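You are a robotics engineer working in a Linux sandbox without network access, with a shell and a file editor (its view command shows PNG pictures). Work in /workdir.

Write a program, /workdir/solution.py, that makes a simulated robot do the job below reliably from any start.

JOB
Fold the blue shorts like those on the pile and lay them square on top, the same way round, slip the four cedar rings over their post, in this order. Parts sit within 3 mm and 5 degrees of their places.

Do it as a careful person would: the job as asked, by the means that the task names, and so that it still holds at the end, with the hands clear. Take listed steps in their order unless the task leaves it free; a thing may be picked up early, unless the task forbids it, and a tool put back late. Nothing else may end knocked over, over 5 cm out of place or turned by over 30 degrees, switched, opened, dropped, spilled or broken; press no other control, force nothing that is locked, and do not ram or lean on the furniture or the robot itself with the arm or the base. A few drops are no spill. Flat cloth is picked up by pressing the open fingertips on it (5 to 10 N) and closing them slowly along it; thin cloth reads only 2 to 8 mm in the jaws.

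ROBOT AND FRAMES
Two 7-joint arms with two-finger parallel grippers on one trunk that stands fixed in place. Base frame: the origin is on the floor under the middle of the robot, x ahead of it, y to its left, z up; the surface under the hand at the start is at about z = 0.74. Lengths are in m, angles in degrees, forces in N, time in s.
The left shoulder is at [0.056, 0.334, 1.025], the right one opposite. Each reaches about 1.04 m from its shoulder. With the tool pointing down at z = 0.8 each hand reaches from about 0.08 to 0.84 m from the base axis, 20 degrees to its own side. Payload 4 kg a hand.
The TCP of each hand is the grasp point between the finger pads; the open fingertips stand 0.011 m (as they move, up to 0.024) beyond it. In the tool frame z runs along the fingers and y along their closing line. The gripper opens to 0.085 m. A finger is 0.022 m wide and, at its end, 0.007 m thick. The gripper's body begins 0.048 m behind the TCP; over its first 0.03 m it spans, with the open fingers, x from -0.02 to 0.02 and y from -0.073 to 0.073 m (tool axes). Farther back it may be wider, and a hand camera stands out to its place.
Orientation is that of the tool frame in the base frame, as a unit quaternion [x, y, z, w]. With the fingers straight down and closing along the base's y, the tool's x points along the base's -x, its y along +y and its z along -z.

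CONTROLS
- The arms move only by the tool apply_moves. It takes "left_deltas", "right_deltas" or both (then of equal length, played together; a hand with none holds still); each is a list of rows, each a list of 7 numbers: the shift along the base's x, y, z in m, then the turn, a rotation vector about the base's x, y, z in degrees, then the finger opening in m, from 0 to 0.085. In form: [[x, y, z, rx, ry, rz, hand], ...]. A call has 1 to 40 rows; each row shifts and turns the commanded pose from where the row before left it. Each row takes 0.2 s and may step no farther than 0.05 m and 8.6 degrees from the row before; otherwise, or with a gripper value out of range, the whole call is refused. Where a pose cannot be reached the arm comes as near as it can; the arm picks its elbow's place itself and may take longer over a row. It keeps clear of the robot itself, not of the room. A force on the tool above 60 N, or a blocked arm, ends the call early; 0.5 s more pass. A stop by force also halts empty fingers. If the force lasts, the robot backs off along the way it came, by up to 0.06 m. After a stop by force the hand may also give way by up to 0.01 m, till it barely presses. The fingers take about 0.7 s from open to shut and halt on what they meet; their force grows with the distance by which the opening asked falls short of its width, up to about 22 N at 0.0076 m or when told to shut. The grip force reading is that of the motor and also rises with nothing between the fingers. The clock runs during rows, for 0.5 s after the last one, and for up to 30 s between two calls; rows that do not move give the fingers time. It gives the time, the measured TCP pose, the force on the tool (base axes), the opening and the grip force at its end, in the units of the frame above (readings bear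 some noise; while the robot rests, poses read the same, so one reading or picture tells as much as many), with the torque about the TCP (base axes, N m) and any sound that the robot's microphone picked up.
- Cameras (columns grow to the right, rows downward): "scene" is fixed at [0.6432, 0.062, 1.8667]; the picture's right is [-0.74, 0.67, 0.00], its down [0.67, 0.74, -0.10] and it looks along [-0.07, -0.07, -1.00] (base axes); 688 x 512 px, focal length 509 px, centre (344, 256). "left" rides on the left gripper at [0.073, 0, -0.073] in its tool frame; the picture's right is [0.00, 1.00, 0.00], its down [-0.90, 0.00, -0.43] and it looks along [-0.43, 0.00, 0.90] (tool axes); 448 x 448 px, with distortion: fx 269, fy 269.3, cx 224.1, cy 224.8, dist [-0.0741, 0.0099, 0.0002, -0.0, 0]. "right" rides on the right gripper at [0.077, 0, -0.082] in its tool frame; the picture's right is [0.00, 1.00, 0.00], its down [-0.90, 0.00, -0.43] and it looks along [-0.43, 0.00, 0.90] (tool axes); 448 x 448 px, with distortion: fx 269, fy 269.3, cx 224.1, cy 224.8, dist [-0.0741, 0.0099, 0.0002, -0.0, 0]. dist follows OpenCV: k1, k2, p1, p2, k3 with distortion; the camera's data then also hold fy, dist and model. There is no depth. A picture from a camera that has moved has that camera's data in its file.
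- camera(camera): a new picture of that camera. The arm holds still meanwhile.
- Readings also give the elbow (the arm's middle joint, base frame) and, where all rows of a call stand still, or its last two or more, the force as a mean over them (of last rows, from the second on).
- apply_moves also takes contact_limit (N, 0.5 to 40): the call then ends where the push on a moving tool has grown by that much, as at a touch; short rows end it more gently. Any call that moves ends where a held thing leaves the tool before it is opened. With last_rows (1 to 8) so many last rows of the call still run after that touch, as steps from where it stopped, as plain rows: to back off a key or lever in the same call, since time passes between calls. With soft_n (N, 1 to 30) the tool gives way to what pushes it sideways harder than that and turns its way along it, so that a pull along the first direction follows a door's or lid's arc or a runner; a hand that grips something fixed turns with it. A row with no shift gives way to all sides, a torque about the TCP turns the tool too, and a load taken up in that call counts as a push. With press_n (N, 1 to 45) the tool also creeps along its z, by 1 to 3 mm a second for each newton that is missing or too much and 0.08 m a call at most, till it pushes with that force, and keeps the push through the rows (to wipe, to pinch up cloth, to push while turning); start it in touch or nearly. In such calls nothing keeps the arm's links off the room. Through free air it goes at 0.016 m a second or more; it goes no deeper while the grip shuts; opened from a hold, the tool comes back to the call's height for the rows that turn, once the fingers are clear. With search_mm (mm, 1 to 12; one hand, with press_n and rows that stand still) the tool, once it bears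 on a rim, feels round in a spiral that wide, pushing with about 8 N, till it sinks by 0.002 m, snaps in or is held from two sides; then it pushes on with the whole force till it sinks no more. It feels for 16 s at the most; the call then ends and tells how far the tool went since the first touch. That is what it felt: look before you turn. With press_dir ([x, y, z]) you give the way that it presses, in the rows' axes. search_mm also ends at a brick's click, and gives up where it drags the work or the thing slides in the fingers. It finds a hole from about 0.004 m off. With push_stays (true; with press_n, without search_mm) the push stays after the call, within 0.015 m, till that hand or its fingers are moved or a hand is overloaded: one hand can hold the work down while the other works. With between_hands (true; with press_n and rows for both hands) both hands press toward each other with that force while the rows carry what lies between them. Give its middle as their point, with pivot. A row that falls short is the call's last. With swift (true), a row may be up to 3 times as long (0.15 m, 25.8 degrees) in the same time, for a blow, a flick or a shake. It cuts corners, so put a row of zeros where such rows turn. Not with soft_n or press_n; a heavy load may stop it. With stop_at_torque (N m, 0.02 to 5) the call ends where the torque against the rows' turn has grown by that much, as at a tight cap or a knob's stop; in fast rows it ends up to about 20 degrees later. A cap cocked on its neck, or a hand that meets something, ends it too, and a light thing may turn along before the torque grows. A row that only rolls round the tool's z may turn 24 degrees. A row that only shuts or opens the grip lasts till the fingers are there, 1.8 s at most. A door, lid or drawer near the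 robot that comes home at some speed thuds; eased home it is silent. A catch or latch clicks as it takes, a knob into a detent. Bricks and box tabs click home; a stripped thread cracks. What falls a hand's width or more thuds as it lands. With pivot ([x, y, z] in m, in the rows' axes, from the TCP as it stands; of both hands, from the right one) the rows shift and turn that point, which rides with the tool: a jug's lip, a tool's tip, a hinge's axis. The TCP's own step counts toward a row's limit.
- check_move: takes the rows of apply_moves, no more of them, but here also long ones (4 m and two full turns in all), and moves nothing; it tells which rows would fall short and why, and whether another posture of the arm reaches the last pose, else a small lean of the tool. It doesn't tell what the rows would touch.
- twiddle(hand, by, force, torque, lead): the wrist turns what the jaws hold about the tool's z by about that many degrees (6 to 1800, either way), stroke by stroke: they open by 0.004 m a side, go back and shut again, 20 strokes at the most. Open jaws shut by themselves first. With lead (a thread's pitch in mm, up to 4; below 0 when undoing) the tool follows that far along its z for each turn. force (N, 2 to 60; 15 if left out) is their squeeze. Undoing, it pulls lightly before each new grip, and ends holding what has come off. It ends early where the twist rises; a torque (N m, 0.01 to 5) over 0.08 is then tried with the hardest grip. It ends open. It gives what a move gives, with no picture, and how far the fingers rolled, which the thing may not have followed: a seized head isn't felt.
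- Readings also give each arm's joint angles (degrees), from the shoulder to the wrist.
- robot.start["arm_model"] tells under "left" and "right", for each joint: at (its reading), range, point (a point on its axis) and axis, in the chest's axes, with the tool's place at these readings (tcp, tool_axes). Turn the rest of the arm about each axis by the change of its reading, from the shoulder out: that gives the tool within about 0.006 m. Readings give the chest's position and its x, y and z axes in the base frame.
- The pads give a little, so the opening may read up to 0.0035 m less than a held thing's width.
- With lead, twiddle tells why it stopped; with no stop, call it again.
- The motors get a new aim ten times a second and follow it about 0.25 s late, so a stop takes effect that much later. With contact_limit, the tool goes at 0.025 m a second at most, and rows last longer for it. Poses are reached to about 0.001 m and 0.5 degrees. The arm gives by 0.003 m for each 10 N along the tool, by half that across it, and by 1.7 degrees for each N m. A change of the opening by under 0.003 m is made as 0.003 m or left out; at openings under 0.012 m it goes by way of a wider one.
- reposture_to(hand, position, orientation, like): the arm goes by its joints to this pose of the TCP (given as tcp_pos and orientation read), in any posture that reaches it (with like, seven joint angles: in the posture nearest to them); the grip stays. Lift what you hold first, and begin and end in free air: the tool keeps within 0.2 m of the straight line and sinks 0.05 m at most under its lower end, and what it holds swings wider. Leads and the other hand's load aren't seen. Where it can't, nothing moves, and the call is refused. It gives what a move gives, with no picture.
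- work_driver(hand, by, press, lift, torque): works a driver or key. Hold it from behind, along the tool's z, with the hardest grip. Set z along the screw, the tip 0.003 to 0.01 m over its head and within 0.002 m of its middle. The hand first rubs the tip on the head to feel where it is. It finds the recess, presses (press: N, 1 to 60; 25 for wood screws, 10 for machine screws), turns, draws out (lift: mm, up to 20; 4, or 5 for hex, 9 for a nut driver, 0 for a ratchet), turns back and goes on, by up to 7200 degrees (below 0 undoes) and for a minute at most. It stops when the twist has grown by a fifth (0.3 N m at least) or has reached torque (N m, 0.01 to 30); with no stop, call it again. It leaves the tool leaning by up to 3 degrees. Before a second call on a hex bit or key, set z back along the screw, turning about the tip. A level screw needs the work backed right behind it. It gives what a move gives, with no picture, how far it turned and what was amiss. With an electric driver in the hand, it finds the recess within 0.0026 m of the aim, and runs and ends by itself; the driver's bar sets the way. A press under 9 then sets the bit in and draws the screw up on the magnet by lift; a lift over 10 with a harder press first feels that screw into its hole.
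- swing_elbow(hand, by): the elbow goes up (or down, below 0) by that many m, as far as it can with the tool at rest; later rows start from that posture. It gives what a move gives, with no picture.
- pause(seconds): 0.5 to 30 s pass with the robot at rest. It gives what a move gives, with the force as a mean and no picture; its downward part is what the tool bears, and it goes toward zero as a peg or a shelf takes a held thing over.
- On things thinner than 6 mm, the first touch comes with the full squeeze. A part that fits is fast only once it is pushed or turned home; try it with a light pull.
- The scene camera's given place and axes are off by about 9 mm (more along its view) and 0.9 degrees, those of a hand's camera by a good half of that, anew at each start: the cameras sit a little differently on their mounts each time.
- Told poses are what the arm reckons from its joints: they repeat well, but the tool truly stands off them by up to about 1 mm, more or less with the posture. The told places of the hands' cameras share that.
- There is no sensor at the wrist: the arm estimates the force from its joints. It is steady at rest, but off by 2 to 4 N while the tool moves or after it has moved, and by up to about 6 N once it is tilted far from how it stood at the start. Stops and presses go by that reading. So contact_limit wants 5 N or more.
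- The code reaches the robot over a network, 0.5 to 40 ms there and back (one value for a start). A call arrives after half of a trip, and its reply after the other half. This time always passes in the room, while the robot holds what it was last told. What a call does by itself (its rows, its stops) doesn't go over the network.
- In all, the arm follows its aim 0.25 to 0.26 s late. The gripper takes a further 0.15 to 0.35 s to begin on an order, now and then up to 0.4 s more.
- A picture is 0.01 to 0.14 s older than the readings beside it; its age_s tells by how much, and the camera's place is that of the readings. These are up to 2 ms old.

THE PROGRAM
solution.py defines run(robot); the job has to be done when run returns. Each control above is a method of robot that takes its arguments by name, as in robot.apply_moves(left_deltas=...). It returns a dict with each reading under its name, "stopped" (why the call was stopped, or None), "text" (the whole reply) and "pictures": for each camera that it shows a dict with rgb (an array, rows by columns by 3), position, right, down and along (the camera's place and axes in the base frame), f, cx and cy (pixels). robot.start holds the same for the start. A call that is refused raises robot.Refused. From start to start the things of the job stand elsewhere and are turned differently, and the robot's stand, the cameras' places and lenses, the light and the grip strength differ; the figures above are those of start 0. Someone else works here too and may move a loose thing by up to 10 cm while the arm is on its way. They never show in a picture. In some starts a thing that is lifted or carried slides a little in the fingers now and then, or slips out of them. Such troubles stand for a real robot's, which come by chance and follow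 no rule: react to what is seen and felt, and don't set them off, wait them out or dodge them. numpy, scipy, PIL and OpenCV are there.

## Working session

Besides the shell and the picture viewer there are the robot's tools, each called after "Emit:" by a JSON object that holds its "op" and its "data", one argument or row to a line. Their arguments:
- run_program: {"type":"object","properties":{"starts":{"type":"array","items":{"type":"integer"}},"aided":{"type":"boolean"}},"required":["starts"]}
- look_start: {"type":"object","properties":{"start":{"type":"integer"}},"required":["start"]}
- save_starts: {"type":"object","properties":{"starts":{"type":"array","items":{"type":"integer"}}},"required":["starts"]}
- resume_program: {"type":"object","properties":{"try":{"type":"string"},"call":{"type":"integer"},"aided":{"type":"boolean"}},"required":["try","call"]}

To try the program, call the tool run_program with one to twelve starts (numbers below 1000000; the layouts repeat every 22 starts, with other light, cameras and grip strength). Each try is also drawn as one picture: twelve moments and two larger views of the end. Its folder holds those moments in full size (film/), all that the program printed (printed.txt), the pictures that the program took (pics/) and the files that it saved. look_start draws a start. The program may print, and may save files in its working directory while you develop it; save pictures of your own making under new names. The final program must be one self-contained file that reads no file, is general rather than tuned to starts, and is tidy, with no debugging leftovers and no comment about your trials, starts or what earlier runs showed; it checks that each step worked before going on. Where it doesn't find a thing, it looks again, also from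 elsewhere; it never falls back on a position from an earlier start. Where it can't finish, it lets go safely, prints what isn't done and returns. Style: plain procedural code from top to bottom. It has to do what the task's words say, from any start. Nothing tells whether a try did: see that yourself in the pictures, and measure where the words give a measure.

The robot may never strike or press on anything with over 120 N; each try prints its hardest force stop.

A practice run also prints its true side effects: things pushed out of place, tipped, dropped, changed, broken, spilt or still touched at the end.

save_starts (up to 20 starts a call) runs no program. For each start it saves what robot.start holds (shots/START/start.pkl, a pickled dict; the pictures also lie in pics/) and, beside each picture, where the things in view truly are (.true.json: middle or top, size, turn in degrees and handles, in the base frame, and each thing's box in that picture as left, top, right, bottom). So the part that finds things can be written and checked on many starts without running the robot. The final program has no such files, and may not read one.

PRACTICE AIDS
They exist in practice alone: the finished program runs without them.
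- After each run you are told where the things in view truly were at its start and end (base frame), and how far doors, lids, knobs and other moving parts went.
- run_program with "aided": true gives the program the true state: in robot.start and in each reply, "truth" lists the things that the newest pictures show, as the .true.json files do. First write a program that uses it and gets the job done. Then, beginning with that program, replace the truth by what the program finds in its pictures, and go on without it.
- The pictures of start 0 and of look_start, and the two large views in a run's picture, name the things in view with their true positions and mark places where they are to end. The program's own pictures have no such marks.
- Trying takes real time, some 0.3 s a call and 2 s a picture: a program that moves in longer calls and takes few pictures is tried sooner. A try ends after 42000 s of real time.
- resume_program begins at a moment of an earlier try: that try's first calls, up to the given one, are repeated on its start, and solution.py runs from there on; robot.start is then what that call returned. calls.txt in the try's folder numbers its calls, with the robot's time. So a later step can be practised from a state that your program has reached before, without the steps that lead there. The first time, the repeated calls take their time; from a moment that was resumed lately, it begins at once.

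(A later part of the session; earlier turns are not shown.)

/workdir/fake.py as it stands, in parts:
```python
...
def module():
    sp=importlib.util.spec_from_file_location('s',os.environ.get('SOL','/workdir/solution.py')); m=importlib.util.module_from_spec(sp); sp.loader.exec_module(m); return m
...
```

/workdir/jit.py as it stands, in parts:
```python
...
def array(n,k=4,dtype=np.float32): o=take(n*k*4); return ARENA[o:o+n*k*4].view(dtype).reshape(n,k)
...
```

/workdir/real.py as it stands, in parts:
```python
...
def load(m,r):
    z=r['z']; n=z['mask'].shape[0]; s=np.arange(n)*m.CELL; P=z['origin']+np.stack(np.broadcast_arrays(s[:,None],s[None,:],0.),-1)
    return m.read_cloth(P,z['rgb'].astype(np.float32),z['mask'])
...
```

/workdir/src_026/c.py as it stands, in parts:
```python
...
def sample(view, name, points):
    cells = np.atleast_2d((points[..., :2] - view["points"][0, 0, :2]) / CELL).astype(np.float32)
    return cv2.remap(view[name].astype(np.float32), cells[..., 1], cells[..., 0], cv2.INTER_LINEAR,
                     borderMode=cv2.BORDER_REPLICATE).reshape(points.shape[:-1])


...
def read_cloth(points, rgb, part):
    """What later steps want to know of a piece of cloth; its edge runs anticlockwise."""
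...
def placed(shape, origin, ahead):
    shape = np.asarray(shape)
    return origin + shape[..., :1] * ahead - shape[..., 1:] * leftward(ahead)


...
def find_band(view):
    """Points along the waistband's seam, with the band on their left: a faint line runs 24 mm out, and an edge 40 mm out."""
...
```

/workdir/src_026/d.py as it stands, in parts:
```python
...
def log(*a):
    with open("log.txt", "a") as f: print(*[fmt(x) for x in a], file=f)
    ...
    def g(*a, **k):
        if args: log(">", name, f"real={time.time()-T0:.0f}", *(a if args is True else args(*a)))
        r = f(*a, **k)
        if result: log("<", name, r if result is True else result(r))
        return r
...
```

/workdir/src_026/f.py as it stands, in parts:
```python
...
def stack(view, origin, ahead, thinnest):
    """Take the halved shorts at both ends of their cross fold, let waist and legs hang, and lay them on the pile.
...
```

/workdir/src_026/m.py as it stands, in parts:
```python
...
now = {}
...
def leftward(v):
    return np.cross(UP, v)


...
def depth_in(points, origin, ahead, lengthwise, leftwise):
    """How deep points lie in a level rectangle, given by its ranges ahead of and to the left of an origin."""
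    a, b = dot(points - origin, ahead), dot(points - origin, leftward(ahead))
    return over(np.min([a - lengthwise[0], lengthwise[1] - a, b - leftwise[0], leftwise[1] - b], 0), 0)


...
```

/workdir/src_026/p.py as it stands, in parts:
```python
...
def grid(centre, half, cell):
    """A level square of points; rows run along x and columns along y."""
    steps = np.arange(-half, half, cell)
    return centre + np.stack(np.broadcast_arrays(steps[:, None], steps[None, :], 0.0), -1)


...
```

Emit:
{"op": "run_program", "data": {
  "starts": [5000,5001,5002,5003,5004,5005,5006,5007,5008,5009,5010,5011]
}}

```text
start 5000: the program ran to its end; ended at 628 s after 297 calls; force stops 0; side effects: none; picture: runs/026_start5000/film.png
truly, at the start (base frame, m): blue shorts middle [0.664, 0.093, 0.766], its own corners (two of the hem, then the upper outer ends) [[0.668, 0.174, 0.741], [0.727, 0.008, 0.741], [0.656, 0.102, 0.761], [0.682, 0.12, 0.768]], the middle of its top edge [0.682, 0.174, 0.764], 21% lying open; ring post middle [0.758, 0.306, 0.782], turned 8.0 degrees; cedar ring middle [0.488, 0.447, 0.747], turned 158.0 degrees; cedar ring middle [0.607, 0.474, 0.747], turned -147.0 degrees; cedar ring middle [0.563, -0.208, 0.747], turned 166.0 degrees; cedar ring middle [0.55, -0.277, 0.747], turned 87.0 degrees
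truly, at the end (base frame, m): blue shorts middle [0.808, -0.327, 0.784], its own corners (two of the hem, then the upper outer ends) [[0.918, -0.439, 0.782], [0.894, -0.463, 0.78], [0.958, -0.359, 0.8], [0.956, -0.346, 0.773]], the middle of its top edge [0.933, -0.197, 0.79], 29% lying open; ring post middle [0.763, 0.303, 0.782], turned 9.0 degrees; cedar ring middle [0.764, 0.302, 0.778], turned 140.0 degrees; cedar ring middle [0.763, 0.303, 0.763], turned -168.0 degrees; cedar ring middle [0.764, 0.302, 0.808], turned -168.0 degrees; cedar ring middle [0.764, 0.303, 0.793], turned 143.0 degrees

start 5001: the program ran to its end; ended at 1050 s after 468 calls; force stops 0; side effects: none; picture: runs/026_start5001/film.png
truly, at the start (base frame, m): blue shorts middle [0.505, 0.635, 0.766], its own corners (two of the hem, then the upper outer ends) [[0.471, 0.709, 0.741], [0.601, 0.589, 0.741], [0.494, 0.64, 0.761], [0.508, 0.668, 0.768]], the middle of its top edge [0.483, 0.715, 0.764], 21% lying open; ring post middle [0.126, 0.746, 0.782], turned -104.0 degrees; cedar ring middle [0.249, 0.66, 0.747], turned -2.0 degrees; cedar ring middle [0.274, 0.776, 0.747], turned -45.0 degrees; cedar ring middle [0.54, 0.373, 0.747], turned -67.0 degrees; cedar ring middle [0.585, 0.211, 0.747], turned -70.0 degrees
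truly, at the end (base frame, m): blue shorts middle [0.596, 0.366, 0.762], its own corners (two of the hem, then the upper outer ends) [[0.526, 0.546, 0.752], [0.509, 0.447, 0.743], [0.585, 0.417, 0.747], [0.557, 0.379, 0.76]], the middle of its top edge [0.652, 0.347, 0.741], 26% lying open; ring post middle [0.125, 0.748, 0.782], turned -105.0 degrees; cedar ring middle [0.125, 0.748, 0.793], turned 19.0 degrees; cedar ring middle [0.125, 0.748, 0.763], turned -21.0 degrees; cedar ring middle [0.125, 0.748, 0.808], turned 5.0 degrees; cedar ring middle [0.125, 0.747, 0.778], turned 24.0 degrees
Not done: the shorts do not lie folded on the pile.

start 5002: the program ran to its end; ended at 993 s after 436 calls; force stops 0; side effects: none; picture: runs/026_start5002/film.png
truly, at the start (base frame, m): blue shorts middle [0.663, -0.101, 0.766], its own corners (two of the hem, then the upper outer ends) [[0.694, -0.027, 0.741], [0.693, -0.203, 0.741], [0.659, -0.09, 0.761], [0.689, -0.082, 0.768]], the middle of its top edge [0.707, -0.032, 0.764], 21% lying open; ring post middle [0.673, 0.292, 0.782], turned 134.0 degrees; cedar ring middle [0.49, 0.452, 0.747], turned -100.0 degrees; cedar ring middle [0.72, 0.12, 0.747], turned -12.0 degrees; cedar ring middle [0.518, -0.332, 0.747], turned 40.0 degrees; cedar ring middle [0.459, -0.517, 0.747], turned -85.0 degrees; folded shorts middle [0.734, -0.452, 0.764], turned -81.0 degrees; folded shorts middle [0.728, -0.448, 0.748], turned -83.0 degrees
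truly, at the end (base frame, m): blue shorts middle [0.709, -0.445, 0.787], its own corners (two of the hem, then the upper outer ends) [[0.805, -0.549, 0.783], [0.768, -0.571, 0.788], [0.842, -0.499, 0.801], [0.832, -0.444, 0.774]], the middle of its top edge [0.788, -0.476, 0.782], 28% lying open; ring post middle [0.672, 0.293, 0.782], turned 135.0 degrees; cedar ring middle [0.672, 0.293, 0.763], turned -111.0 degrees; cedar ring middle [0.672, 0.293, 0.778], turned -5.0 degrees; cedar ring middle [0.672, 0.293, 0.808], turned 90.0 degrees; cedar ring middle [0.671, 0.293, 0.793], turned 2.0 degrees; folded shorts middle [0.731, -0.449, 0.764], turned -81.0 degrees

start 5003: the program ran to its end; ended at 644 s after 302 calls; force stops 0; side effects: none; picture: runs/026_start5003/film.png
truly, at the start (base frame, m): blue shorts middle [0.729, -0.045, 0.766], its own corners (two of the hem, then the upper outer ends) [[0.761, 0.029, 0.741], [0.757, -0.147, 0.741], [0.725, -0.034, 0.761], [0.755, -0.026, 0.768]], the middle of its top edge [0.774, 0.024, 0.764], 21% lying open; ring post middle [0.737, 0.387, 0.782], turned -162.0 degrees; cedar ring middle [0.557, 0.298, 0.747], turned -118.0 degrees; cedar ring middle [0.636, 0.181, 0.747], turned -151.0 degrees; cedar ring middle [0.577, -0.354, 0.747], turned 61.0 degrees; cedar ring middle [0.55, -0.151, 0.747], turned 99.0 degrees
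truly, at the end (base frame, m): blue shorts middle [0.807, -0.482, 0.784], its own corners (two of the hem, then the upper outer ends) [[0.867, -0.635, 0.78], [0.825, -0.642, 0.784], [0.922, -0.588, 0.781], [0.89, -0.571, 0.783]], the middle of its top edge [0.973, -0.424, 0.787], 28% lying open; ring post middle [0.74, 0.388, 0.782], turned -162.0 degrees; cedar ring middle [0.74, 0.388, 0.778], turned -108.0 degrees; cedar ring middle [0.74, 0.388, 0.763], turned -128.0 degrees; cedar ring middle [0.74, 0.388, 0.808], turned 126.0 degrees; cedar ring middle [0.741, 0.388, 0.793], turned 140.0 degrees

start 5004: the program ran to its end; ended at 905 s after 381 calls; force stops 0; side effects: none; picture: runs/026_start5004/film.png
truly, at the start (base frame, m): blue shorts middle [0.517, -0.508, 0.766], its own corners (two of the hem, then the upper outer ends) [[0.57, -0.448, 0.741], [0.513, -0.614, 0.741], [0.516, -0.496, 0.761], [0.548, -0.498, 0.768]], the middle of its top edge [0.581, -0.457, 0.764], 21% lying open; ring post middle [0.764, -0.334, 0.782], turned 92.0 degrees; cedar ring middle [0.615, -0.188, 0.747], turned -102.0 degrees; cedar ring middle [0.724, -0.197, 0.747], turned 117.0 degrees; cedar ring middle [0.342, -0.513, 0.747], turned -31.0 degrees; cedar ring middle [0.092, -0.848, 0.747], turned -116.0 degrees
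truly, at the end (base frame, m): blue shorts middle [0.598, -0.532, 0.749], its own corners (two of the hem, then the upper outer ends) [[0.846, -0.529, 0.741], [0.787, -0.446, 0.749], [0.398, -0.401, 0.758], [0.388, -0.52, 0.742]], the middle of its top edge [0.375, -0.568, 0.75], 59% lying open; ring post middle [0.602, -0.869, 0.782], turned 50.0 degrees; cedar ring middle [0.602, -0.87, 0.808], turned -160.0 degrees; cedar ring middle [0.602, -0.869, 0.793], turned 61.0 degrees; cedar ring middle [0.603, -0.869, 0.763], turned -31.0 degrees; cedar ring middle [0.602, -0.869, 0.778], turned -67.0 degrees
Not done: the shorts do not lie folded on the pile.
Not done: the post is not back in its place.

start 5005: the program ran to its end; ended at 936 s after 415 calls; force stops 0; side effects: none; picture: runs/026_start5005/film.png
truly, at the start (base frame, m): blue shorts middle [0.687, -0.011, 0.766], its own corners (two of the hem, then the upper outer ends) [[0.717, 0.064, 0.741], [0.719, -0.112, 0.741], [0.683, 0.0, 0.761], [0.713, 0.009, 0.768]], the middle of its top edge [0.73, 0.06, 0.764], 21% lying open; ring post middle [0.757, 0.383, 0.782], turned -147.0 degrees; cedar ring middle [0.489, 0.226, 0.747], turned -121.0 degrees; cedar ring middle [0.625, 0.482, 0.747], turned -3.0 degrees; cedar ring middle [0.537, -0.319, 0.747], turned -75.0 degrees; cedar ring middle [0.492, -0.492, 0.747], turned 117.0 degrees
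truly, at the end (base frame, m): blue shorts middle [0.821, -0.382, 0.783], its own corners (two of the hem, then the upper outer ends) [[0.883, -0.516, 0.787], [0.841, -0.523, 0.773], [0.929, -0.476, 0.776], [0.966, -0.428, 0.777]], the middle of its top edge [0.972, -0.314, 0.796], 29% lying open; ring post middle [0.707, 0.361, 0.782], turned -148.0 degrees; cedar ring middle [0.707, 0.361, 0.793], turned -102.0 degrees; cedar ring middle [0.707, 0.361, 0.763], turned -14.0 degrees; cedar ring middle [0.708, 0.361, 0.778], turned -13.0 degrees; cedar ring middle [0.707, 0.361, 0.808], turned -157.0 degrees

start 5006: the program ran to its end; ended at 1173 s after 553 calls; force stops 0; side effects: none; picture: runs/026_start5006/film.png
truly, at the start (base frame, m): blue shorts middle [0.685, -0.014, 0.766], its own corners (two of the hem, then the upper outer ends) [[0.722, 0.058, 0.741], [0.707, -0.118, 0.741], [0.682, -0.003, 0.761], [0.713, 0.003, 0.768]], the middle of its top edge [0.735, 0.051, 0.764], 21% lying open; ring post middle [0.725, 0.314, 0.782], turned 163.0 degrees; cedar ring middle [0.562, 0.135, 0.747], turned -126.0 degrees; cedar ring middle [0.513, 0.339, 0.747], turned -83.0 degrees; cedar ring middle [0.524, -0.181, 0.747], turned 107.0 degrees; cedar ring middle [0.512, -0.401, 0.747], turned 39.0 degrees
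truly, at the end (base frame, m): blue shorts middle [0.72, 0.037, 0.749], its own corners (two of the hem, then the upper outer ends) [[0.519, 0.232, 0.742], [0.595, -0.183, 0.742], [0.929, -0.09, 0.749], [0.915, 0.186, 0.741]], the middle of its top edge [0.909, 0.087, 0.747], 77% lying open; ring post middle [0.635, 0.652, 0.782], turned -167.0 degrees; cedar ring middle [0.636, 0.652, 0.763], turned -75.0 degrees; cedar ring middle [0.636, 0.653, 0.778], turned -67.0 degrees; cedar ring middle [0.636, 0.653, 0.808], turned -35.0 degrees; cedar ring middle [0.636, 0.652, 0.793], turned 133.0 degrees
Not done: the shorts do not lie folded on the pile.
Not done: the post is not back in its place.

start 5007: the program ran to its end; ended at 1073 s after 463 calls; force stops 0; side effects: none; picture: runs/026_start5007/film.png
truly, at the start (base frame, m): blue shorts middle [0.564, 0.532, 0.766], its own corners (two of the hem, then the upper outer ends) [[0.516, 0.597, 0.741], [0.667, 0.506, 0.741], [0.552, 0.534, 0.761], [0.561, 0.564, 0.768]], the middle of its top edge [0.527, 0.606, 0.764], 21% lying open; ring post middle [0.263, 0.916, 0.782], turned -98.0 degrees; cedar ring middle [0.299, 0.79, 0.747], turned -150.0 degrees; cedar ring middle [0.287, 0.652, 0.747], turned 84.0 degrees; cedar ring middle [0.638, 0.212, 0.747], turned 120.0 degrees; cedar ring middle [0.832, 0.059, 0.747], turned -141.0 degrees
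truly, at the end (base frame, m): blue shorts middle [0.52, 0.682, 0.75], its own corners (two of the hem, then the upper outer ends) [[0.648, 0.94, 0.741], [0.684, 0.599, 0.742], [0.328, 0.507, 0.752], [0.602, 0.539, 0.777]], the middle of its top edge [0.505, 0.515, 0.75], 54% lying open; ring post middle [0.261, 0.914, 0.782], turned -98.0 degrees; cedar ring middle [0.26, 0.913, 0.793], turned -143.0 degrees; cedar ring middle [0.261, 0.913, 0.778], turned 100.0 degrees; cedar ring middle [0.262, 0.914, 0.808], turned -154.0 degrees
Not done: the shorts do not lie folded on the pile.

start 5008: the program ran to its end; ended at 1031 s after 422 calls; force stops 0; side effects: none; picture: runs/026_start5008/film.png
truly, at the start (base frame, m): blue shorts middle [0.595, 0.501, 0.766], its own corners (two of the hem, then the upper outer ends) [[0.565, 0.575, 0.741], [0.689, 0.45, 0.741], [0.584, 0.505, 0.761], [0.6, 0.533, 0.768]], the middle of its top edge [0.577, 0.581, 0.764], 21% lying open; ring post middle [0.405, 0.7, 0.782], turned -164.0 degrees; cedar ring middle [0.295, 0.58, 0.747], turned 172.0 degrees; cedar ring middle [0.349, 0.821, 0.747], turned -31.0 degrees; cedar ring middle [0.756, 0.406, 0.747], turned 129.0 degrees; cedar ring middle [0.565, 0.268, 0.747], turned 0.0 degrees
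truly, at the end (base frame, m): blue shorts middle [0.658, 0.45, 0.747], its own corners (two of the hem, then the upper outer ends) [[0.608, 0.751, 0.742], [0.528, 0.191, 0.654], [0.87, 0.314, 0.746], [0.829, 0.638, 0.746]], the middle of its top edge [0.87, 0.471, 0.742], 70% lying open; ring post middle [0.405, 0.699, 0.782], turned -163.0 degrees; cedar ring middle [0.405, 0.699, 0.808], turned 175.0 degrees; cedar ring middle [0.405, 0.699, 0.778], turned -44.0 degrees; cedar ring middle [0.405, 0.699, 0.763], turned 172.0 degrees; cedar ring middle [0.405, 0.699, 0.793], turned 55.0 degrees
Not done: the shorts do not lie folded on the pile.

start 5009: the program ran to its end; ended at 606 s after 273 calls; force stops 0; side effects: none; picture: runs/026_start5009/film.png
truly, at the start (base frame, m): blue shorts middle [0.669, -0.053, 0.766], its own corners (two of the hem, then the upper outer ends) [[0.681, 0.027, 0.741], [0.725, -0.144, 0.741], [0.662, -0.044, 0.761], [0.69, -0.028, 0.768]], the middle of its top edge [0.694, 0.025, 0.764], 21% lying open; ring post middle [0.701, 0.129, 0.782], turned 98.0 degrees; cedar ring middle [0.521, 0.267, 0.747], turned -153.0 degrees; cedar ring middle [0.642, 0.225, 0.747], turned 14.0 degrees; cedar ring middle [0.485, -0.502, 0.747], turned -27.0 degrees; cedar ring middle [0.501, -0.229, 0.747], turned 37.0 degrees
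truly, at the end (base frame, m): blue shorts middle [0.798, -0.436, 0.783], its own corners (two of the hem, then the upper outer ends) [[0.886, -0.566, 0.794], [0.869, -0.587, 0.786], [0.923, -0.475, 0.802], [0.944, -0.484, 0.775]], the middle of its top edge [0.942, -0.325, 0.787], 29% lying open; ring post middle [0.707, 0.131, 0.782], turned 101.0 degrees; cedar ring middle [0.707, 0.13, 0.793], turned -169.0 degrees; cedar ring middle [0.707, 0.131, 0.763], turned 4.0 degrees; cedar ring middle [0.706, 0.13, 0.778], turned 29.0 degrees; cedar ring middle [0.707, 0.131, 0.808], turned 58.0 degrees

start 5010: the program ran to its end; ended at 585 s after 250 calls; force stops 0; side effects: none; picture: runs/026_start5010/film.png
truly, at the start (base frame, m): blue shorts middle [0.647, -0.102, 0.766], its own corners (two of the hem, then the upper outer ends) [[0.677, -0.027, 0.741], [0.679, -0.203, 0.741], [0.643, -0.091, 0.761], [0.673, -0.082, 0.768]], the middle of its top edge [0.69, -0.031, 0.764], 21% lying open; ring post middle [0.543, 0.178, 0.782], turned -157.0 degrees; cedar ring middle [0.7, 0.181, 0.747], turned 41.0 degrees; cedar ring middle [0.549, 0.302, 0.747], turned 83.0 degrees; cedar ring middle [0.463, -0.684, 0.747], turned 51.0 degrees; cedar ring middle [0.493, -0.492, 0.747], turned 9.0 degrees; folded shorts middle [0.723, -0.429, 0.764], turned -69.0 degrees; folded shorts middle [0.71, -0.419, 0.748], turned -72.0 degrees
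truly, at the end (base frame, m): blue shorts middle [0.708, -0.416, 0.784], its own corners (two of the hem, then the upper outer ends) [[0.837, -0.502, 0.782], [0.833, -0.531, 0.783], [0.842, -0.433, 0.789], [0.822, -0.432, 0.786]], the middle of its top edge [0.812, -0.303, 0.803], 29% lying open; ring post middle [0.545, 0.179, 0.782], turned -158.0 degrees; cedar ring middle [0.545, 0.179, 0.808], turned 49.0 degrees; cedar ring middle [0.544, 0.179, 0.763], turned 67.0 degrees; cedar ring middle [0.545, 0.179, 0.793], turned 138.0 degrees; cedar ring middle [0.545, 0.179, 0.778], turned 76.0 degrees; folded shorts middle [0.723, -0.429, 0.764], turned -69.0 degrees

start 5011: the program ran to its end; ended at 978 s after 406 calls; force stops 0; side effects: none; picture: runs/026_start5011/film.png
truly, at the start (base frame, m): blue shorts middle [0.719, -0.075, 0.766], its own corners (two of the hem, then the upper outer ends) [[0.773, -0.015, 0.741], [0.714, -0.181, 0.741], [0.719, -0.063, 0.761], [0.75, -0.065, 0.768]], the middle of its top edge [0.784, -0.024, 0.764], 21% lying open; ring post middle [0.605, 0.383, 0.782], turned 100.0 degrees; cedar ring middle [0.584, 0.074, 0.747], turned 121.0 degrees; cedar ring middle [0.743, 0.15, 0.747], turned 152.0 degrees; cedar ring middle [0.43, -0.171, 0.747], turned -14.0 degrees; cedar ring middle [0.563, -0.554, 0.747], turned 87.0 degrees
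truly, at the end (base frame, m): blue shorts middle [0.665, -0.016, 0.749], its own corners (two of the hem, then the upper outer ends) [[0.93, 0.123, 0.741], [0.611, 0.274, 0.744], [0.48, -0.172, 0.758], [0.682, -0.248, 0.743]], the middle of its top edge [0.507, -0.19, 0.742], 70% lying open; ring post middle [0.608, 0.383, 0.782], turned 101.0 degrees; cedar ring middle [0.607, 0.382, 0.808], turned 135.0 degrees; cedar ring middle [0.607, 0.382, 0.763], turned 169.0 degrees; cedar ring middle [0.608, 0.382, 0.778], turned 50.0 degrees; cedar ring middle [0.608, 0.382, 0.793], turned 160.0 degrees
Not done: the shorts do not lie folded on the pile.
```

```bash
cd /workdir; cat ops.py | head -30; python ops.py 026
```

```text
# one line per run: the operations and their outcome
import sys,glob,re
for d in sorted(glob.glob(f'/workdir/runs/{sys.argv[1]}_*'),key=lambda d:int(d.split('start')[-1])):
    out=[]
    try: L=open(d+'/log.txt').read().split('\n')
    except Exception: continue
    for l in L:
        g=re.match(r'> (open_out|spread|halve|fold_across|stack|take_up|fetch|slide) real=(\d+)',l)
        if g: out.append(f"{g[1][:5]}@{int(g[2])//60}")
        g=re.match(r'VIEW (\d+) pic \d+ (\S+)',l)
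        if g: out.append(f"[{g[1]}]")
        g=re.match(r'< tauten ([\d.]+)',l)
        if g: out.append('w'+g[1][1:4])
        if l.startswith('< grip False'): out.append('MISS')
        if l.startswith('< lay False'): out.append('SLIP')
        if 'Traceback' in l: out.append('EXC')
        if 'TRAVEL!' in l: out.append('T!')
        if 'MOVE!' in l and out and 'contact' not in l: out.append('!')
    print(d.split('start')[-1],*out)
5000 [1] [2] ! [3] [4] [5] open_@15 ! w.43 [6] sprea@31 ! w.29 [7] halve@39 slide@39 slide@40 w.43 [8] [9] stack@51 ! ! [10] [11] [12] !
5001 [1] [2] [3] [4] [5] open_@13 ! w.42 [6] sprea@29 ! w.30 [7] halve@38 slide@38 slide@39 ! w.40 [8] [9] stack@50 ! ! [10] take_@72 [11] open_@79 ! w.40 [12] open_@85 ! w.46 [13] sprea@94 ! w.29 [14] halve@101 slide@101 slide@102 ! w.40 [15] [16] stack@112 ! SLIP [17] take_@119 ! [18] [19] [20] [21] [22] [23] [24] [25] [26] [27] [28] [29] [30]
5002 T! [1] [2] [3] [4] [5] open_@14 ! w.43 [6] sprea@30 ! w.28 [7] halve@37 slide@37 slide@38 ! w.39 [8] [9] stack@50 ! ! [10] take_@65 ! [11] open_@74 ! w.42 [12] open_@80 w.47 [13] open_@85 ! w.45 [14] sprea@94 ! w.31 [15] halve@100 slide@100 slide@101 ! w.40 [16] [17] stack@110 ! ! [18] [19] [20] [21] !
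5003 [1] [2] ! ! [3] [4] [5] open_@15 ! w.44 [6] sprea@31 w.32 [7] halve@40 slide@40 slide@41 ! w.42 [8] [9] stack@52 ! ! [10] [11] [12]
5004 [1] [2] [3] open_@12 ! w.40 ! [4] ! [5] [6] sprea@32 ! w.30 [7] halve@41 slide@41 slide@42 ! w.39 [8] [9] stack@51 ! ! [10] take_@67 [11] open_@75 ! w.42 [12] open_@83 ! w.43 [13] sprea@90 fetch@90 [14] open_@95 w.27 SLIP [15] take_@103 ! [16] open_@111 ! w.17 [17] open_@117 ! w.41 [18] [19] [20] [21] [22]
5005 [1] [2] ! ! [3] [4] open_@16 ! w.45 [5] sprea@31 ! w.30 [6] halve@38 slide@38 slide@39 ! w.40 [7] [8] stack@51 ! ! [9] take_@67 ! [10] open_@76 w.47 [11] open_@83 w.47 [12] sprea@89 ! w.29 [13] halve@97 slide@97 slide@98 ! w.40 [14] [15] stack@107 ! ! [16] [17] [18] [19] [20] !
5006 [1] [2] ! ! [3] [4] open_@18 ! w.42 [5] sprea@30 w.32 [6] halve@39 slide@39 slide@40 ! w.42 [7] [8] stack@52 ! ! [9] take_@70 ! [10] open_@78 ! w.39 [11] open_@84 w.46 [12] open_@91 ! w.45 [13] open_@98 ! w.36 [14] open_@105 ! w.42 [15] open_@111 ! w.39 [16] open_@117 ! w.36 [17] [18] [19] ! ! ! ! ! ! ! ! ! ! ! ! ! ! ! ! ! !
5007 [1] [2] [3] [4] [5] [6] [7] [8] [9] [10] open_@20 ! w.37 [11] sprea@31 w.32 [12] open_@42 w.47 [13] open_@51 w.48 [14] open_@62 w.47 [15] open_@73 fetch@73 [16] open_@75 ! w.43 ! ! [17] sprea@83 ! w.30 [18] halve@90 slide@90 slide@91 ! w.40 [19] [20] stack@99 ! [21] [22] stack@102 [23] take_@115 [24] open_@119 w.46 [25] [26] [27] [28] [29] [30]
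5008 [1] [2] ! ! [3] [4] [5] [6] [7] [8] [9] open_@19 ! w.38 [10] sprea@31 ! w.30 [11] open_@42 ! w.41 [12] open_@51 ! w.41 [13] open_@62 ! w.45 [14] sprea@71 ! w.28 [15] halve@78 slide@78 slide@79 ! w.40 [16] [17] stack@85 ! T! ! [18] take_@100 [19] open_@107 w.47 [20] open_@115 ! w.21 [21] open_@119 ! w.43 [22] [23] [24]
5009 [1] [2] ! ! [3] [4] open_@15 ! w.44 [5] sprea@30 ! w.29 [6] halve@38 slide@38 slide@39 w.43 [7] [8] stack@50 ! ! [9] [10] [11]
5010 [1] [2] ! [3] open_@13 ! w.43 [4] sprea@30 ! w.27 [5] halve@39 slide@39 slide@40 ! w.39 [6] [7] stack@52 ! ! [8]
5011 [1] [2] ! ! ! [3] [4] open_@15 ! w.42 [5] sprea@29 w.32 [6] halve@38 slide@38 slide@39 ! w.40 [7] [8] open_@51 ! w.40 [9] open_@61 w.46 [10] sprea@71 ! w.25 SLIP [11] open_@79 ! w.39 [12] sprea@84 ! w.26 [13] open_@93 ! w.46 [14] sprea@101 ! w.25 [15] open_@109 ! w.43 [16] sprea@116 ! w.31 [17] [18] [19]
```

```bash
cd /workdir; cat seq.py; cat nt.py; grep -h -A0 "NEAT" runs/026_*/log.txt | tr '\n' ' '; ls runs/026_start5000 | tail -30; ls runs/026_start5000/film
```

```text
# views of each run in order, with true corners (hem green, waist red) and the next grips (orange)
import sys,real,re,cv2,numpy as np
from fake import module
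m=module(); S=int(sys.argv[2]); N=int(sys.argv[3]); rows=[]
for st in sys.argv[4:]:
    st,*rng=st.split(':'); V=real.views(f'runs/{sys.argv[1]}_start{st}',.79); L=open(V[0]['d']+'/log.txt').read(); ims=[]
    for r in V:
        if r['k']<3 or rng and not int(rng[0])<=r['k']<=int(rng[1]): continue
        v=real.load(m,r); s=v['shade']; hp=s-cv2.GaussianBlur(s,(0,0),4); g=np.clip(150+hp*350+(s-np.median(s[v['mask']>0]))*100,0,255); g[v['mask']==0]=235
        im=cv2.cvtColor(g.astype(np.uint8),cv2.COLOR_GRAY2BGR); px=lambda p:tuple(int(round(x)) for x in ((np.array(p[:2])-v['points'][0,0,:2])/m.CELL)[::-1])
        for k,p in enumerate(r['truth'].get('own_corners') or []): cv2.circle(im,px(p),5,(0,160,0) if k<2 else (0,0,255),2)
        T=L[L.index(f"VIEW {r['k']} "):].split('\nVIEW')[0]; op=re.findall(r'> (open_out|spread|halve|fold_across|stack|take_up|fetch)',T); pre=T.split('< grip')[0].split('\n')[-2] if '< grip' in T else ''
        P=[np.array(eval(p)) for p in re.findall(r'[lr]:(\[.*?\])',pre)]
        for p in P: cv2.drawMarker(im,px(p),(0,140,255),cv2.MARKER_TILTED_CROSS,14,3)
        im=cv2.resize(real.crop(im,v['mask'],165),(S,S),interpolation=cv2.INTER_AREA); cv2.putText(im,f"{r['name']} {op[-1][:5] if op else ''} {'MISS' if 'grip False' in T else ''}{'SLIP' if 'lay False' in T else ''}",(2,11),0,.38,(0,0,200),1,cv2.LINE_AA); ims.append(im)
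    rows+=ims
rows+=[rows[0]*0]*(-len(rows)%N); cv2.imwrite('v/a.png',np.vstack([np.hstack(rows[k:k+N]) for k in range(0,len(rows),N)]))
import sys,re,real,pickle,cv2,numpy as np
from fake import module
from multiprocessing import Pool
def job(name):
    run,st=name.split('_'); m=module(); d=f'runs/{run}_start{st}'; L=open(d+'/log.txt').read().split('\n'); out=[]; m.now.update(pickle.load(open(d+'/world.pkl','rb')))
    def view(k):
        z=np.load(f'{d}/v{k:02d}.npz'); P=m.grid(z['origin']+[.6,.6,0],.6,m.CELL); return m.read_cloth(P,z['rgb'].astype(np.float32),z['mask']>0)
    for i,l in enumerate(L):
        if l.startswith('TRUTH'):
            T=eval(l[6:]); o,a=[np.array(eval(x)) for x in re.findall(r'\[.*?\]',L[i+1])]; V=[x for x in L[:i] if x.startswith('VIEW')][-1].split(); k=int(V[1]); v=view(k); bare=view(k-1); band=m.find_band(v)
            eye=pickle.load(open(f'{d}/s{int(V[3]):03d}.pkl','rb'))['pic']['position']; loc=lambda p:(p-o)@np.c_[a,-m.leftward(a)]
            E=loc(v['edge']); B=loc(bare['edge']); C=loc(np.array(T['corners']+T['own_corners']+[T['neck']])); box=lambda E:np.round(1000*np.r_[-E[:,0].min(),E[:,0].max()-.26,-E[:,1].min(),E[:,1].max()-.294]).astype(int)
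            beyond=np.minimum(np.c_[-E,E-(.26,.294)].max(1),m.sample(bare,'distance',v['edge'])); sl=np.hypot(*np.gradient(cv2.GaussianBlur(v['shade'],(0,0),1.5)))
            cr=sl[m.depth_in(v['points'],o,a,(.03,.2),(-.19,-.05))>0].mean()
            out.append(f"{name:8} {L[i-1][5]} seen n/f/l/r {box(E)} bare {box(B)} true {box(C)} beyond {beyond.max()*1000:.0f} crease {cr:.3f} band {band is not None and round(1000*(loc(band)[:,0].mean()+.04-.26))} top {T['top_z']-.772:.3f} eye {np.round(loc(np.array(eye)),2)} {eye[2]-.78:.2f}")
    return out
if __name__=='__main__':
    with Pool(2) as p: print(*sum(p.map(job,sys.argv[1:],1),[]),sep='\n')
NEAT True -- NEAT False -- NEAT False -- NEAT False -- NEAT True -- NEAT True -- NEAT False -- NEAT False -- NEAT True -- NEAT False -- NEAT False -- NEAT False -- NEAT True -- NEAT True s049.pkl
s050.pkl
s051.pkl
s052.pkl
s053.pkl
s054.pkl
s055.pkl
s056.pkl
s057.pkl
s058.pkl
s059.pkl
s060.pkl
s061.pkl
s062.pkl
s063.pkl
s064.pkl
solution.py
v01.npz
v02.npz
v03.npz
v04.npz
v05.npz
v06.npz
v07.npz
v08.npz
v09.npz
v10.npz
v11.npz
v12.npz
world.pkl
00_0s.png
01_30s.png
02_61s.png
03_90s.png
04_142s.png
05_178s.png
06_210s.png
07_261s.png
08_332s.png
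09_413s.png
10_519s.png
11_628s.png
```

View /workdir/runs/026_start5000/film.png

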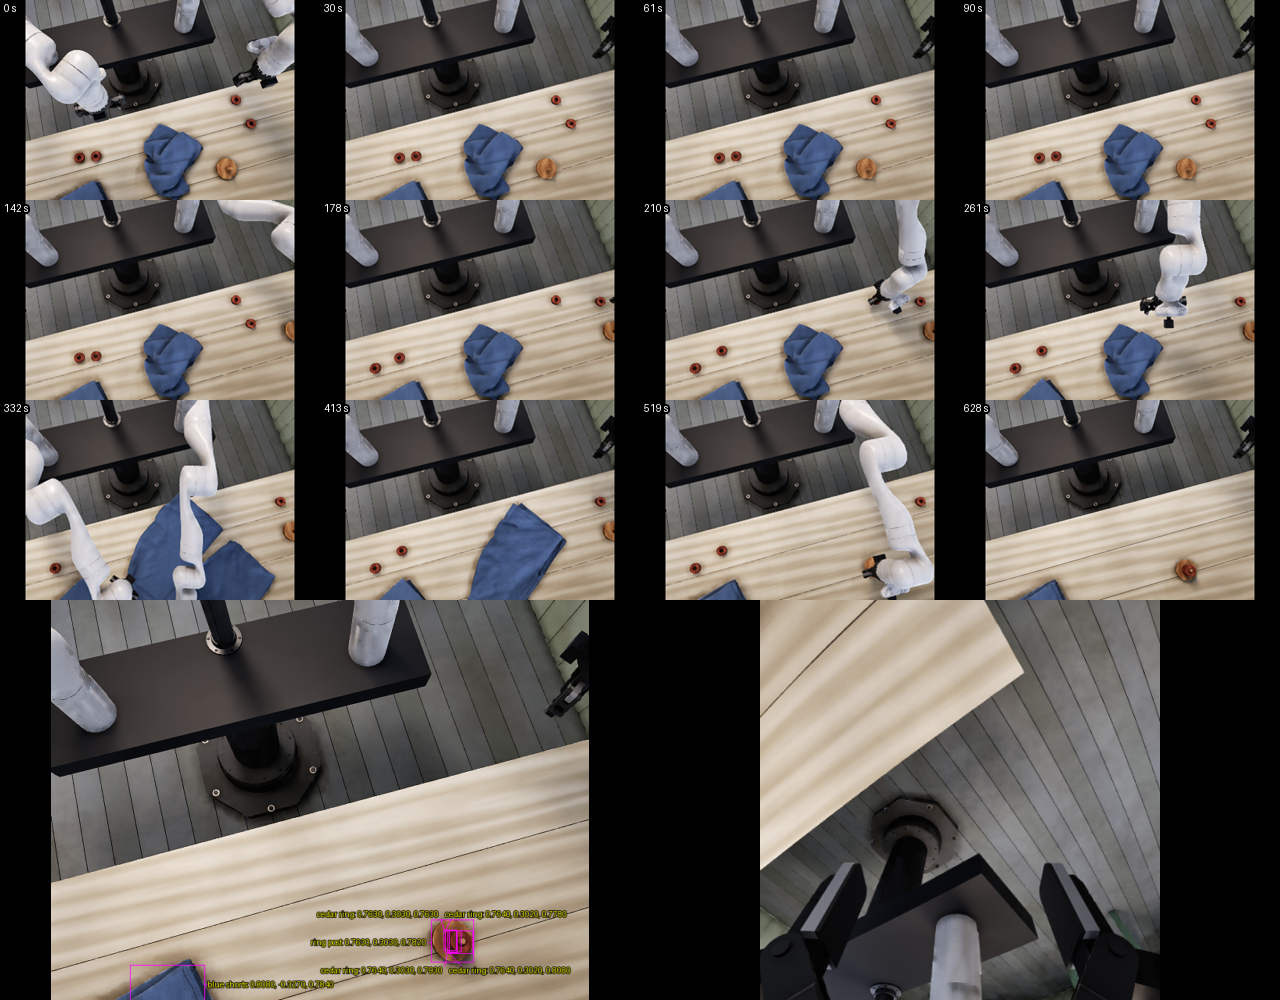

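```bash
cd /workdir; export OMP_NUM_THREADS=1; cat > nv.py <<'E'
# every judged stack of a run: strip before, and the top view after, in the pile's frame, with the judge's numbers
import sys,re,glob,pickle,cv2,numpy as np
from fake import module
from multiprocessing import Pool
def job(d):
    m=module(); L=open(d+'/log.txt').read().split('\n'); out=[]; m.now.update(pickle.load(open(d+'/world.pkl','rb')))
    def view(k):
        z=np.load(f'{d}/v{k:02d}.npz'); P=m.grid(z['origin']+[.6,.6,0],.6,m.CELL); return m.read_cloth(P,z['rgb'].astype(np.float32),z['mask']>0)
    def draw(v,o,a,rx,ry,S=1000):
        X=np.arange(rx[1],rx[0],-1/S); Y=np.arange(*ry,1/S); P=m.placed(np.stack(np.broadcast_arrays(X[:,None],Y[None,:]),-1),o,a)
        s=v['shade']; hp=s-cv2.GaussianBlur(s,(0,0),4); g=np.clip(150+hp*300+(s-np.median(s[v['mask']>0]))*130,0,255); g[v['mask']==0]=235; v['g']=g
        return cv2.cvtColor(m.sample(v,'g',P).astype(np.uint8),cv2.COLOR_GRAY2BGR),lambda p:np.round(np.c_[(p[:,1]-ry[0])*S,(rx[1]-p[:,0])*S]).astype(np.int32)
    for i,l in enumerate(L):
        if l.startswith('PILEPOSE'):
            o,a=[np.array(eval(x)) for x in re.findall(r'\[.*?\]',l)]; V=[x for x in L[:i] if x.startswith('VIEW')][-1].split(); k=int(V[1]); v=view(k); bare=view(k-1); band=m.find_band(v)
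            loc=lambda p:(p-o)@np.c_[a,-m.leftward(a)]
            E=loc(v['edge']); B=loc(bare['edge']); box=lambda E:np.round(1000*np.r_[-E[:,0].min(),E[:,0].max()-.26,-E[:,1].min(),E[:,1].max()-.294]).astype(int)
            beyond=np.minimum(np.c_[-E,E-(.26,.294)].max(1),m.sample(bare,'distance',v['edge'])); sl=np.hypot(*np.gradient(cv2.GaussianBlur(v['shade'],(0,0),1.5)))
            cr=sl[m.depth_in(v['points'],o,a,(.03,.2),(-.19,-.05))>0].mean()
            name=f"{d.split('start')[-1]}/{k}"
            txt=f"{name:8} {L[i-2][5]} seen n/f/l/r {box(E)} bare {box(B)} beyond {beyond.max()*1000:.0f} crease {cr:.3f} band {band is not None and round(1000*(loc(band)[:,0].mean()+.04-.26))}"
            im,px=draw(v,o,a,(-.06,.33),(-.05,.35),800); cv2.polylines(im,[px(m.PILE)],True,(0,0,255),1)
            if band is not None: cv2.polylines(im,[px(loc(band))],False,(0,200,0),1)
            cv2.putText(im,name+' '+L[i-2][5],(2,14),0,.5,(200,0,0),1,cv2.LINE_AA)
            st=[x for x in L[:i] if x.startswith('> stack')][-1]; o2,a2=[np.array(eval(x)) for x in re.findall(r'\[.*?\]',st)[:2]]
            im2,px=draw(view(k-2),o2,a2,(-.26,.29),(-.04,.33),800*.39/.55); cv2.polylines(im2,[px(m.HALVED)],True,(0,0,255),1)
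            out.append((txt,np.hstack([cv2.resize(im2,(210,312)),cv2.resize(im,(320,312))])))
    return out
if __name__=='__main__':
    D=sorted(sum((glob.glob(f'runs/{a}*') for a in sys.argv[1:]),[]))
    with Pool(2) as p: R=sum(p.map(job,D,1),[])
    print(*[r[0] for r in R],sep='\n'); ims=[r[1] for r in R]; ims+=[ims[0]*0]*(-len(ims)%3); cv2.imwrite('v/a.png',np.vstack([np.hstack(ims[k:k+3]) for k in range(0,len(ims),3)]))
E
python nv.py 026
```

```text
5000/10  T seen n/f/l/r [ 2 18  2 -5] bare [ 5 10  6  0] beyond 10 crease 0.013 band -3
5001/10  F seen n/f/l/r [ 4 20  1 -3] bare [3 5 5 2] beyond 19 crease 0.018 band -34
5001/17  F seen n/f/l/r [42 35 34 28] bare [3 5 5 2] beyond 39 crease 0.029 band -177
5002/10  F seen n/f/l/r [ 7 37 24  1] bare [ 5 12  9  4] beyond 29 crease 0.012 band -7
5002/18  T seen n/f/l/r [ 8  4  4 -1] bare [7 8 8 4] beyond 3 crease 0.018 band -12
5003/10  T seen n/f/l/r [ 7  6  3 -1] bare [ 7 10  7  3] beyond 3 crease 0.011 band -8
5004/10  F seen n/f/l/r [ 3 70 64  4] bare [6 7 6 4] beyond 64 crease 0.015 band 19
5005/9   F seen n/f/l/r [  0  44 121  -1] bare [5 8 6 4] beyond 118 crease 0.013 band 32
5005/16  T seen n/f/l/r [ 8 10 11 -1] bare [6 8 6 4] beyond 11 crease 0.007 band -11
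5006/9   F seen n/f/l/r [ 7 27  2  1] bare [5 7 6 4] beyond 23 crease 0.011 band -10
5007/23  F seen n/f/l/r [  3  43 118  -1] bare [5 6 5 2] beyond 113 crease 0.029 band 4
5008/18  F seen n/f/l/r [ 1 35 84 -3] bare [2 2 1 2] beyond 83 crease 0.020 band -6
5009/9   T seen n/f/l/r [ 6  5  8 -1] bare [7 7 7 4] beyond 7 crease 0.008 band -10
5010/8   T seen n/f/l/r [ 4 11  2 -2] bare [6 7 5 3] beyond 6 crease 0.018 band -14
```

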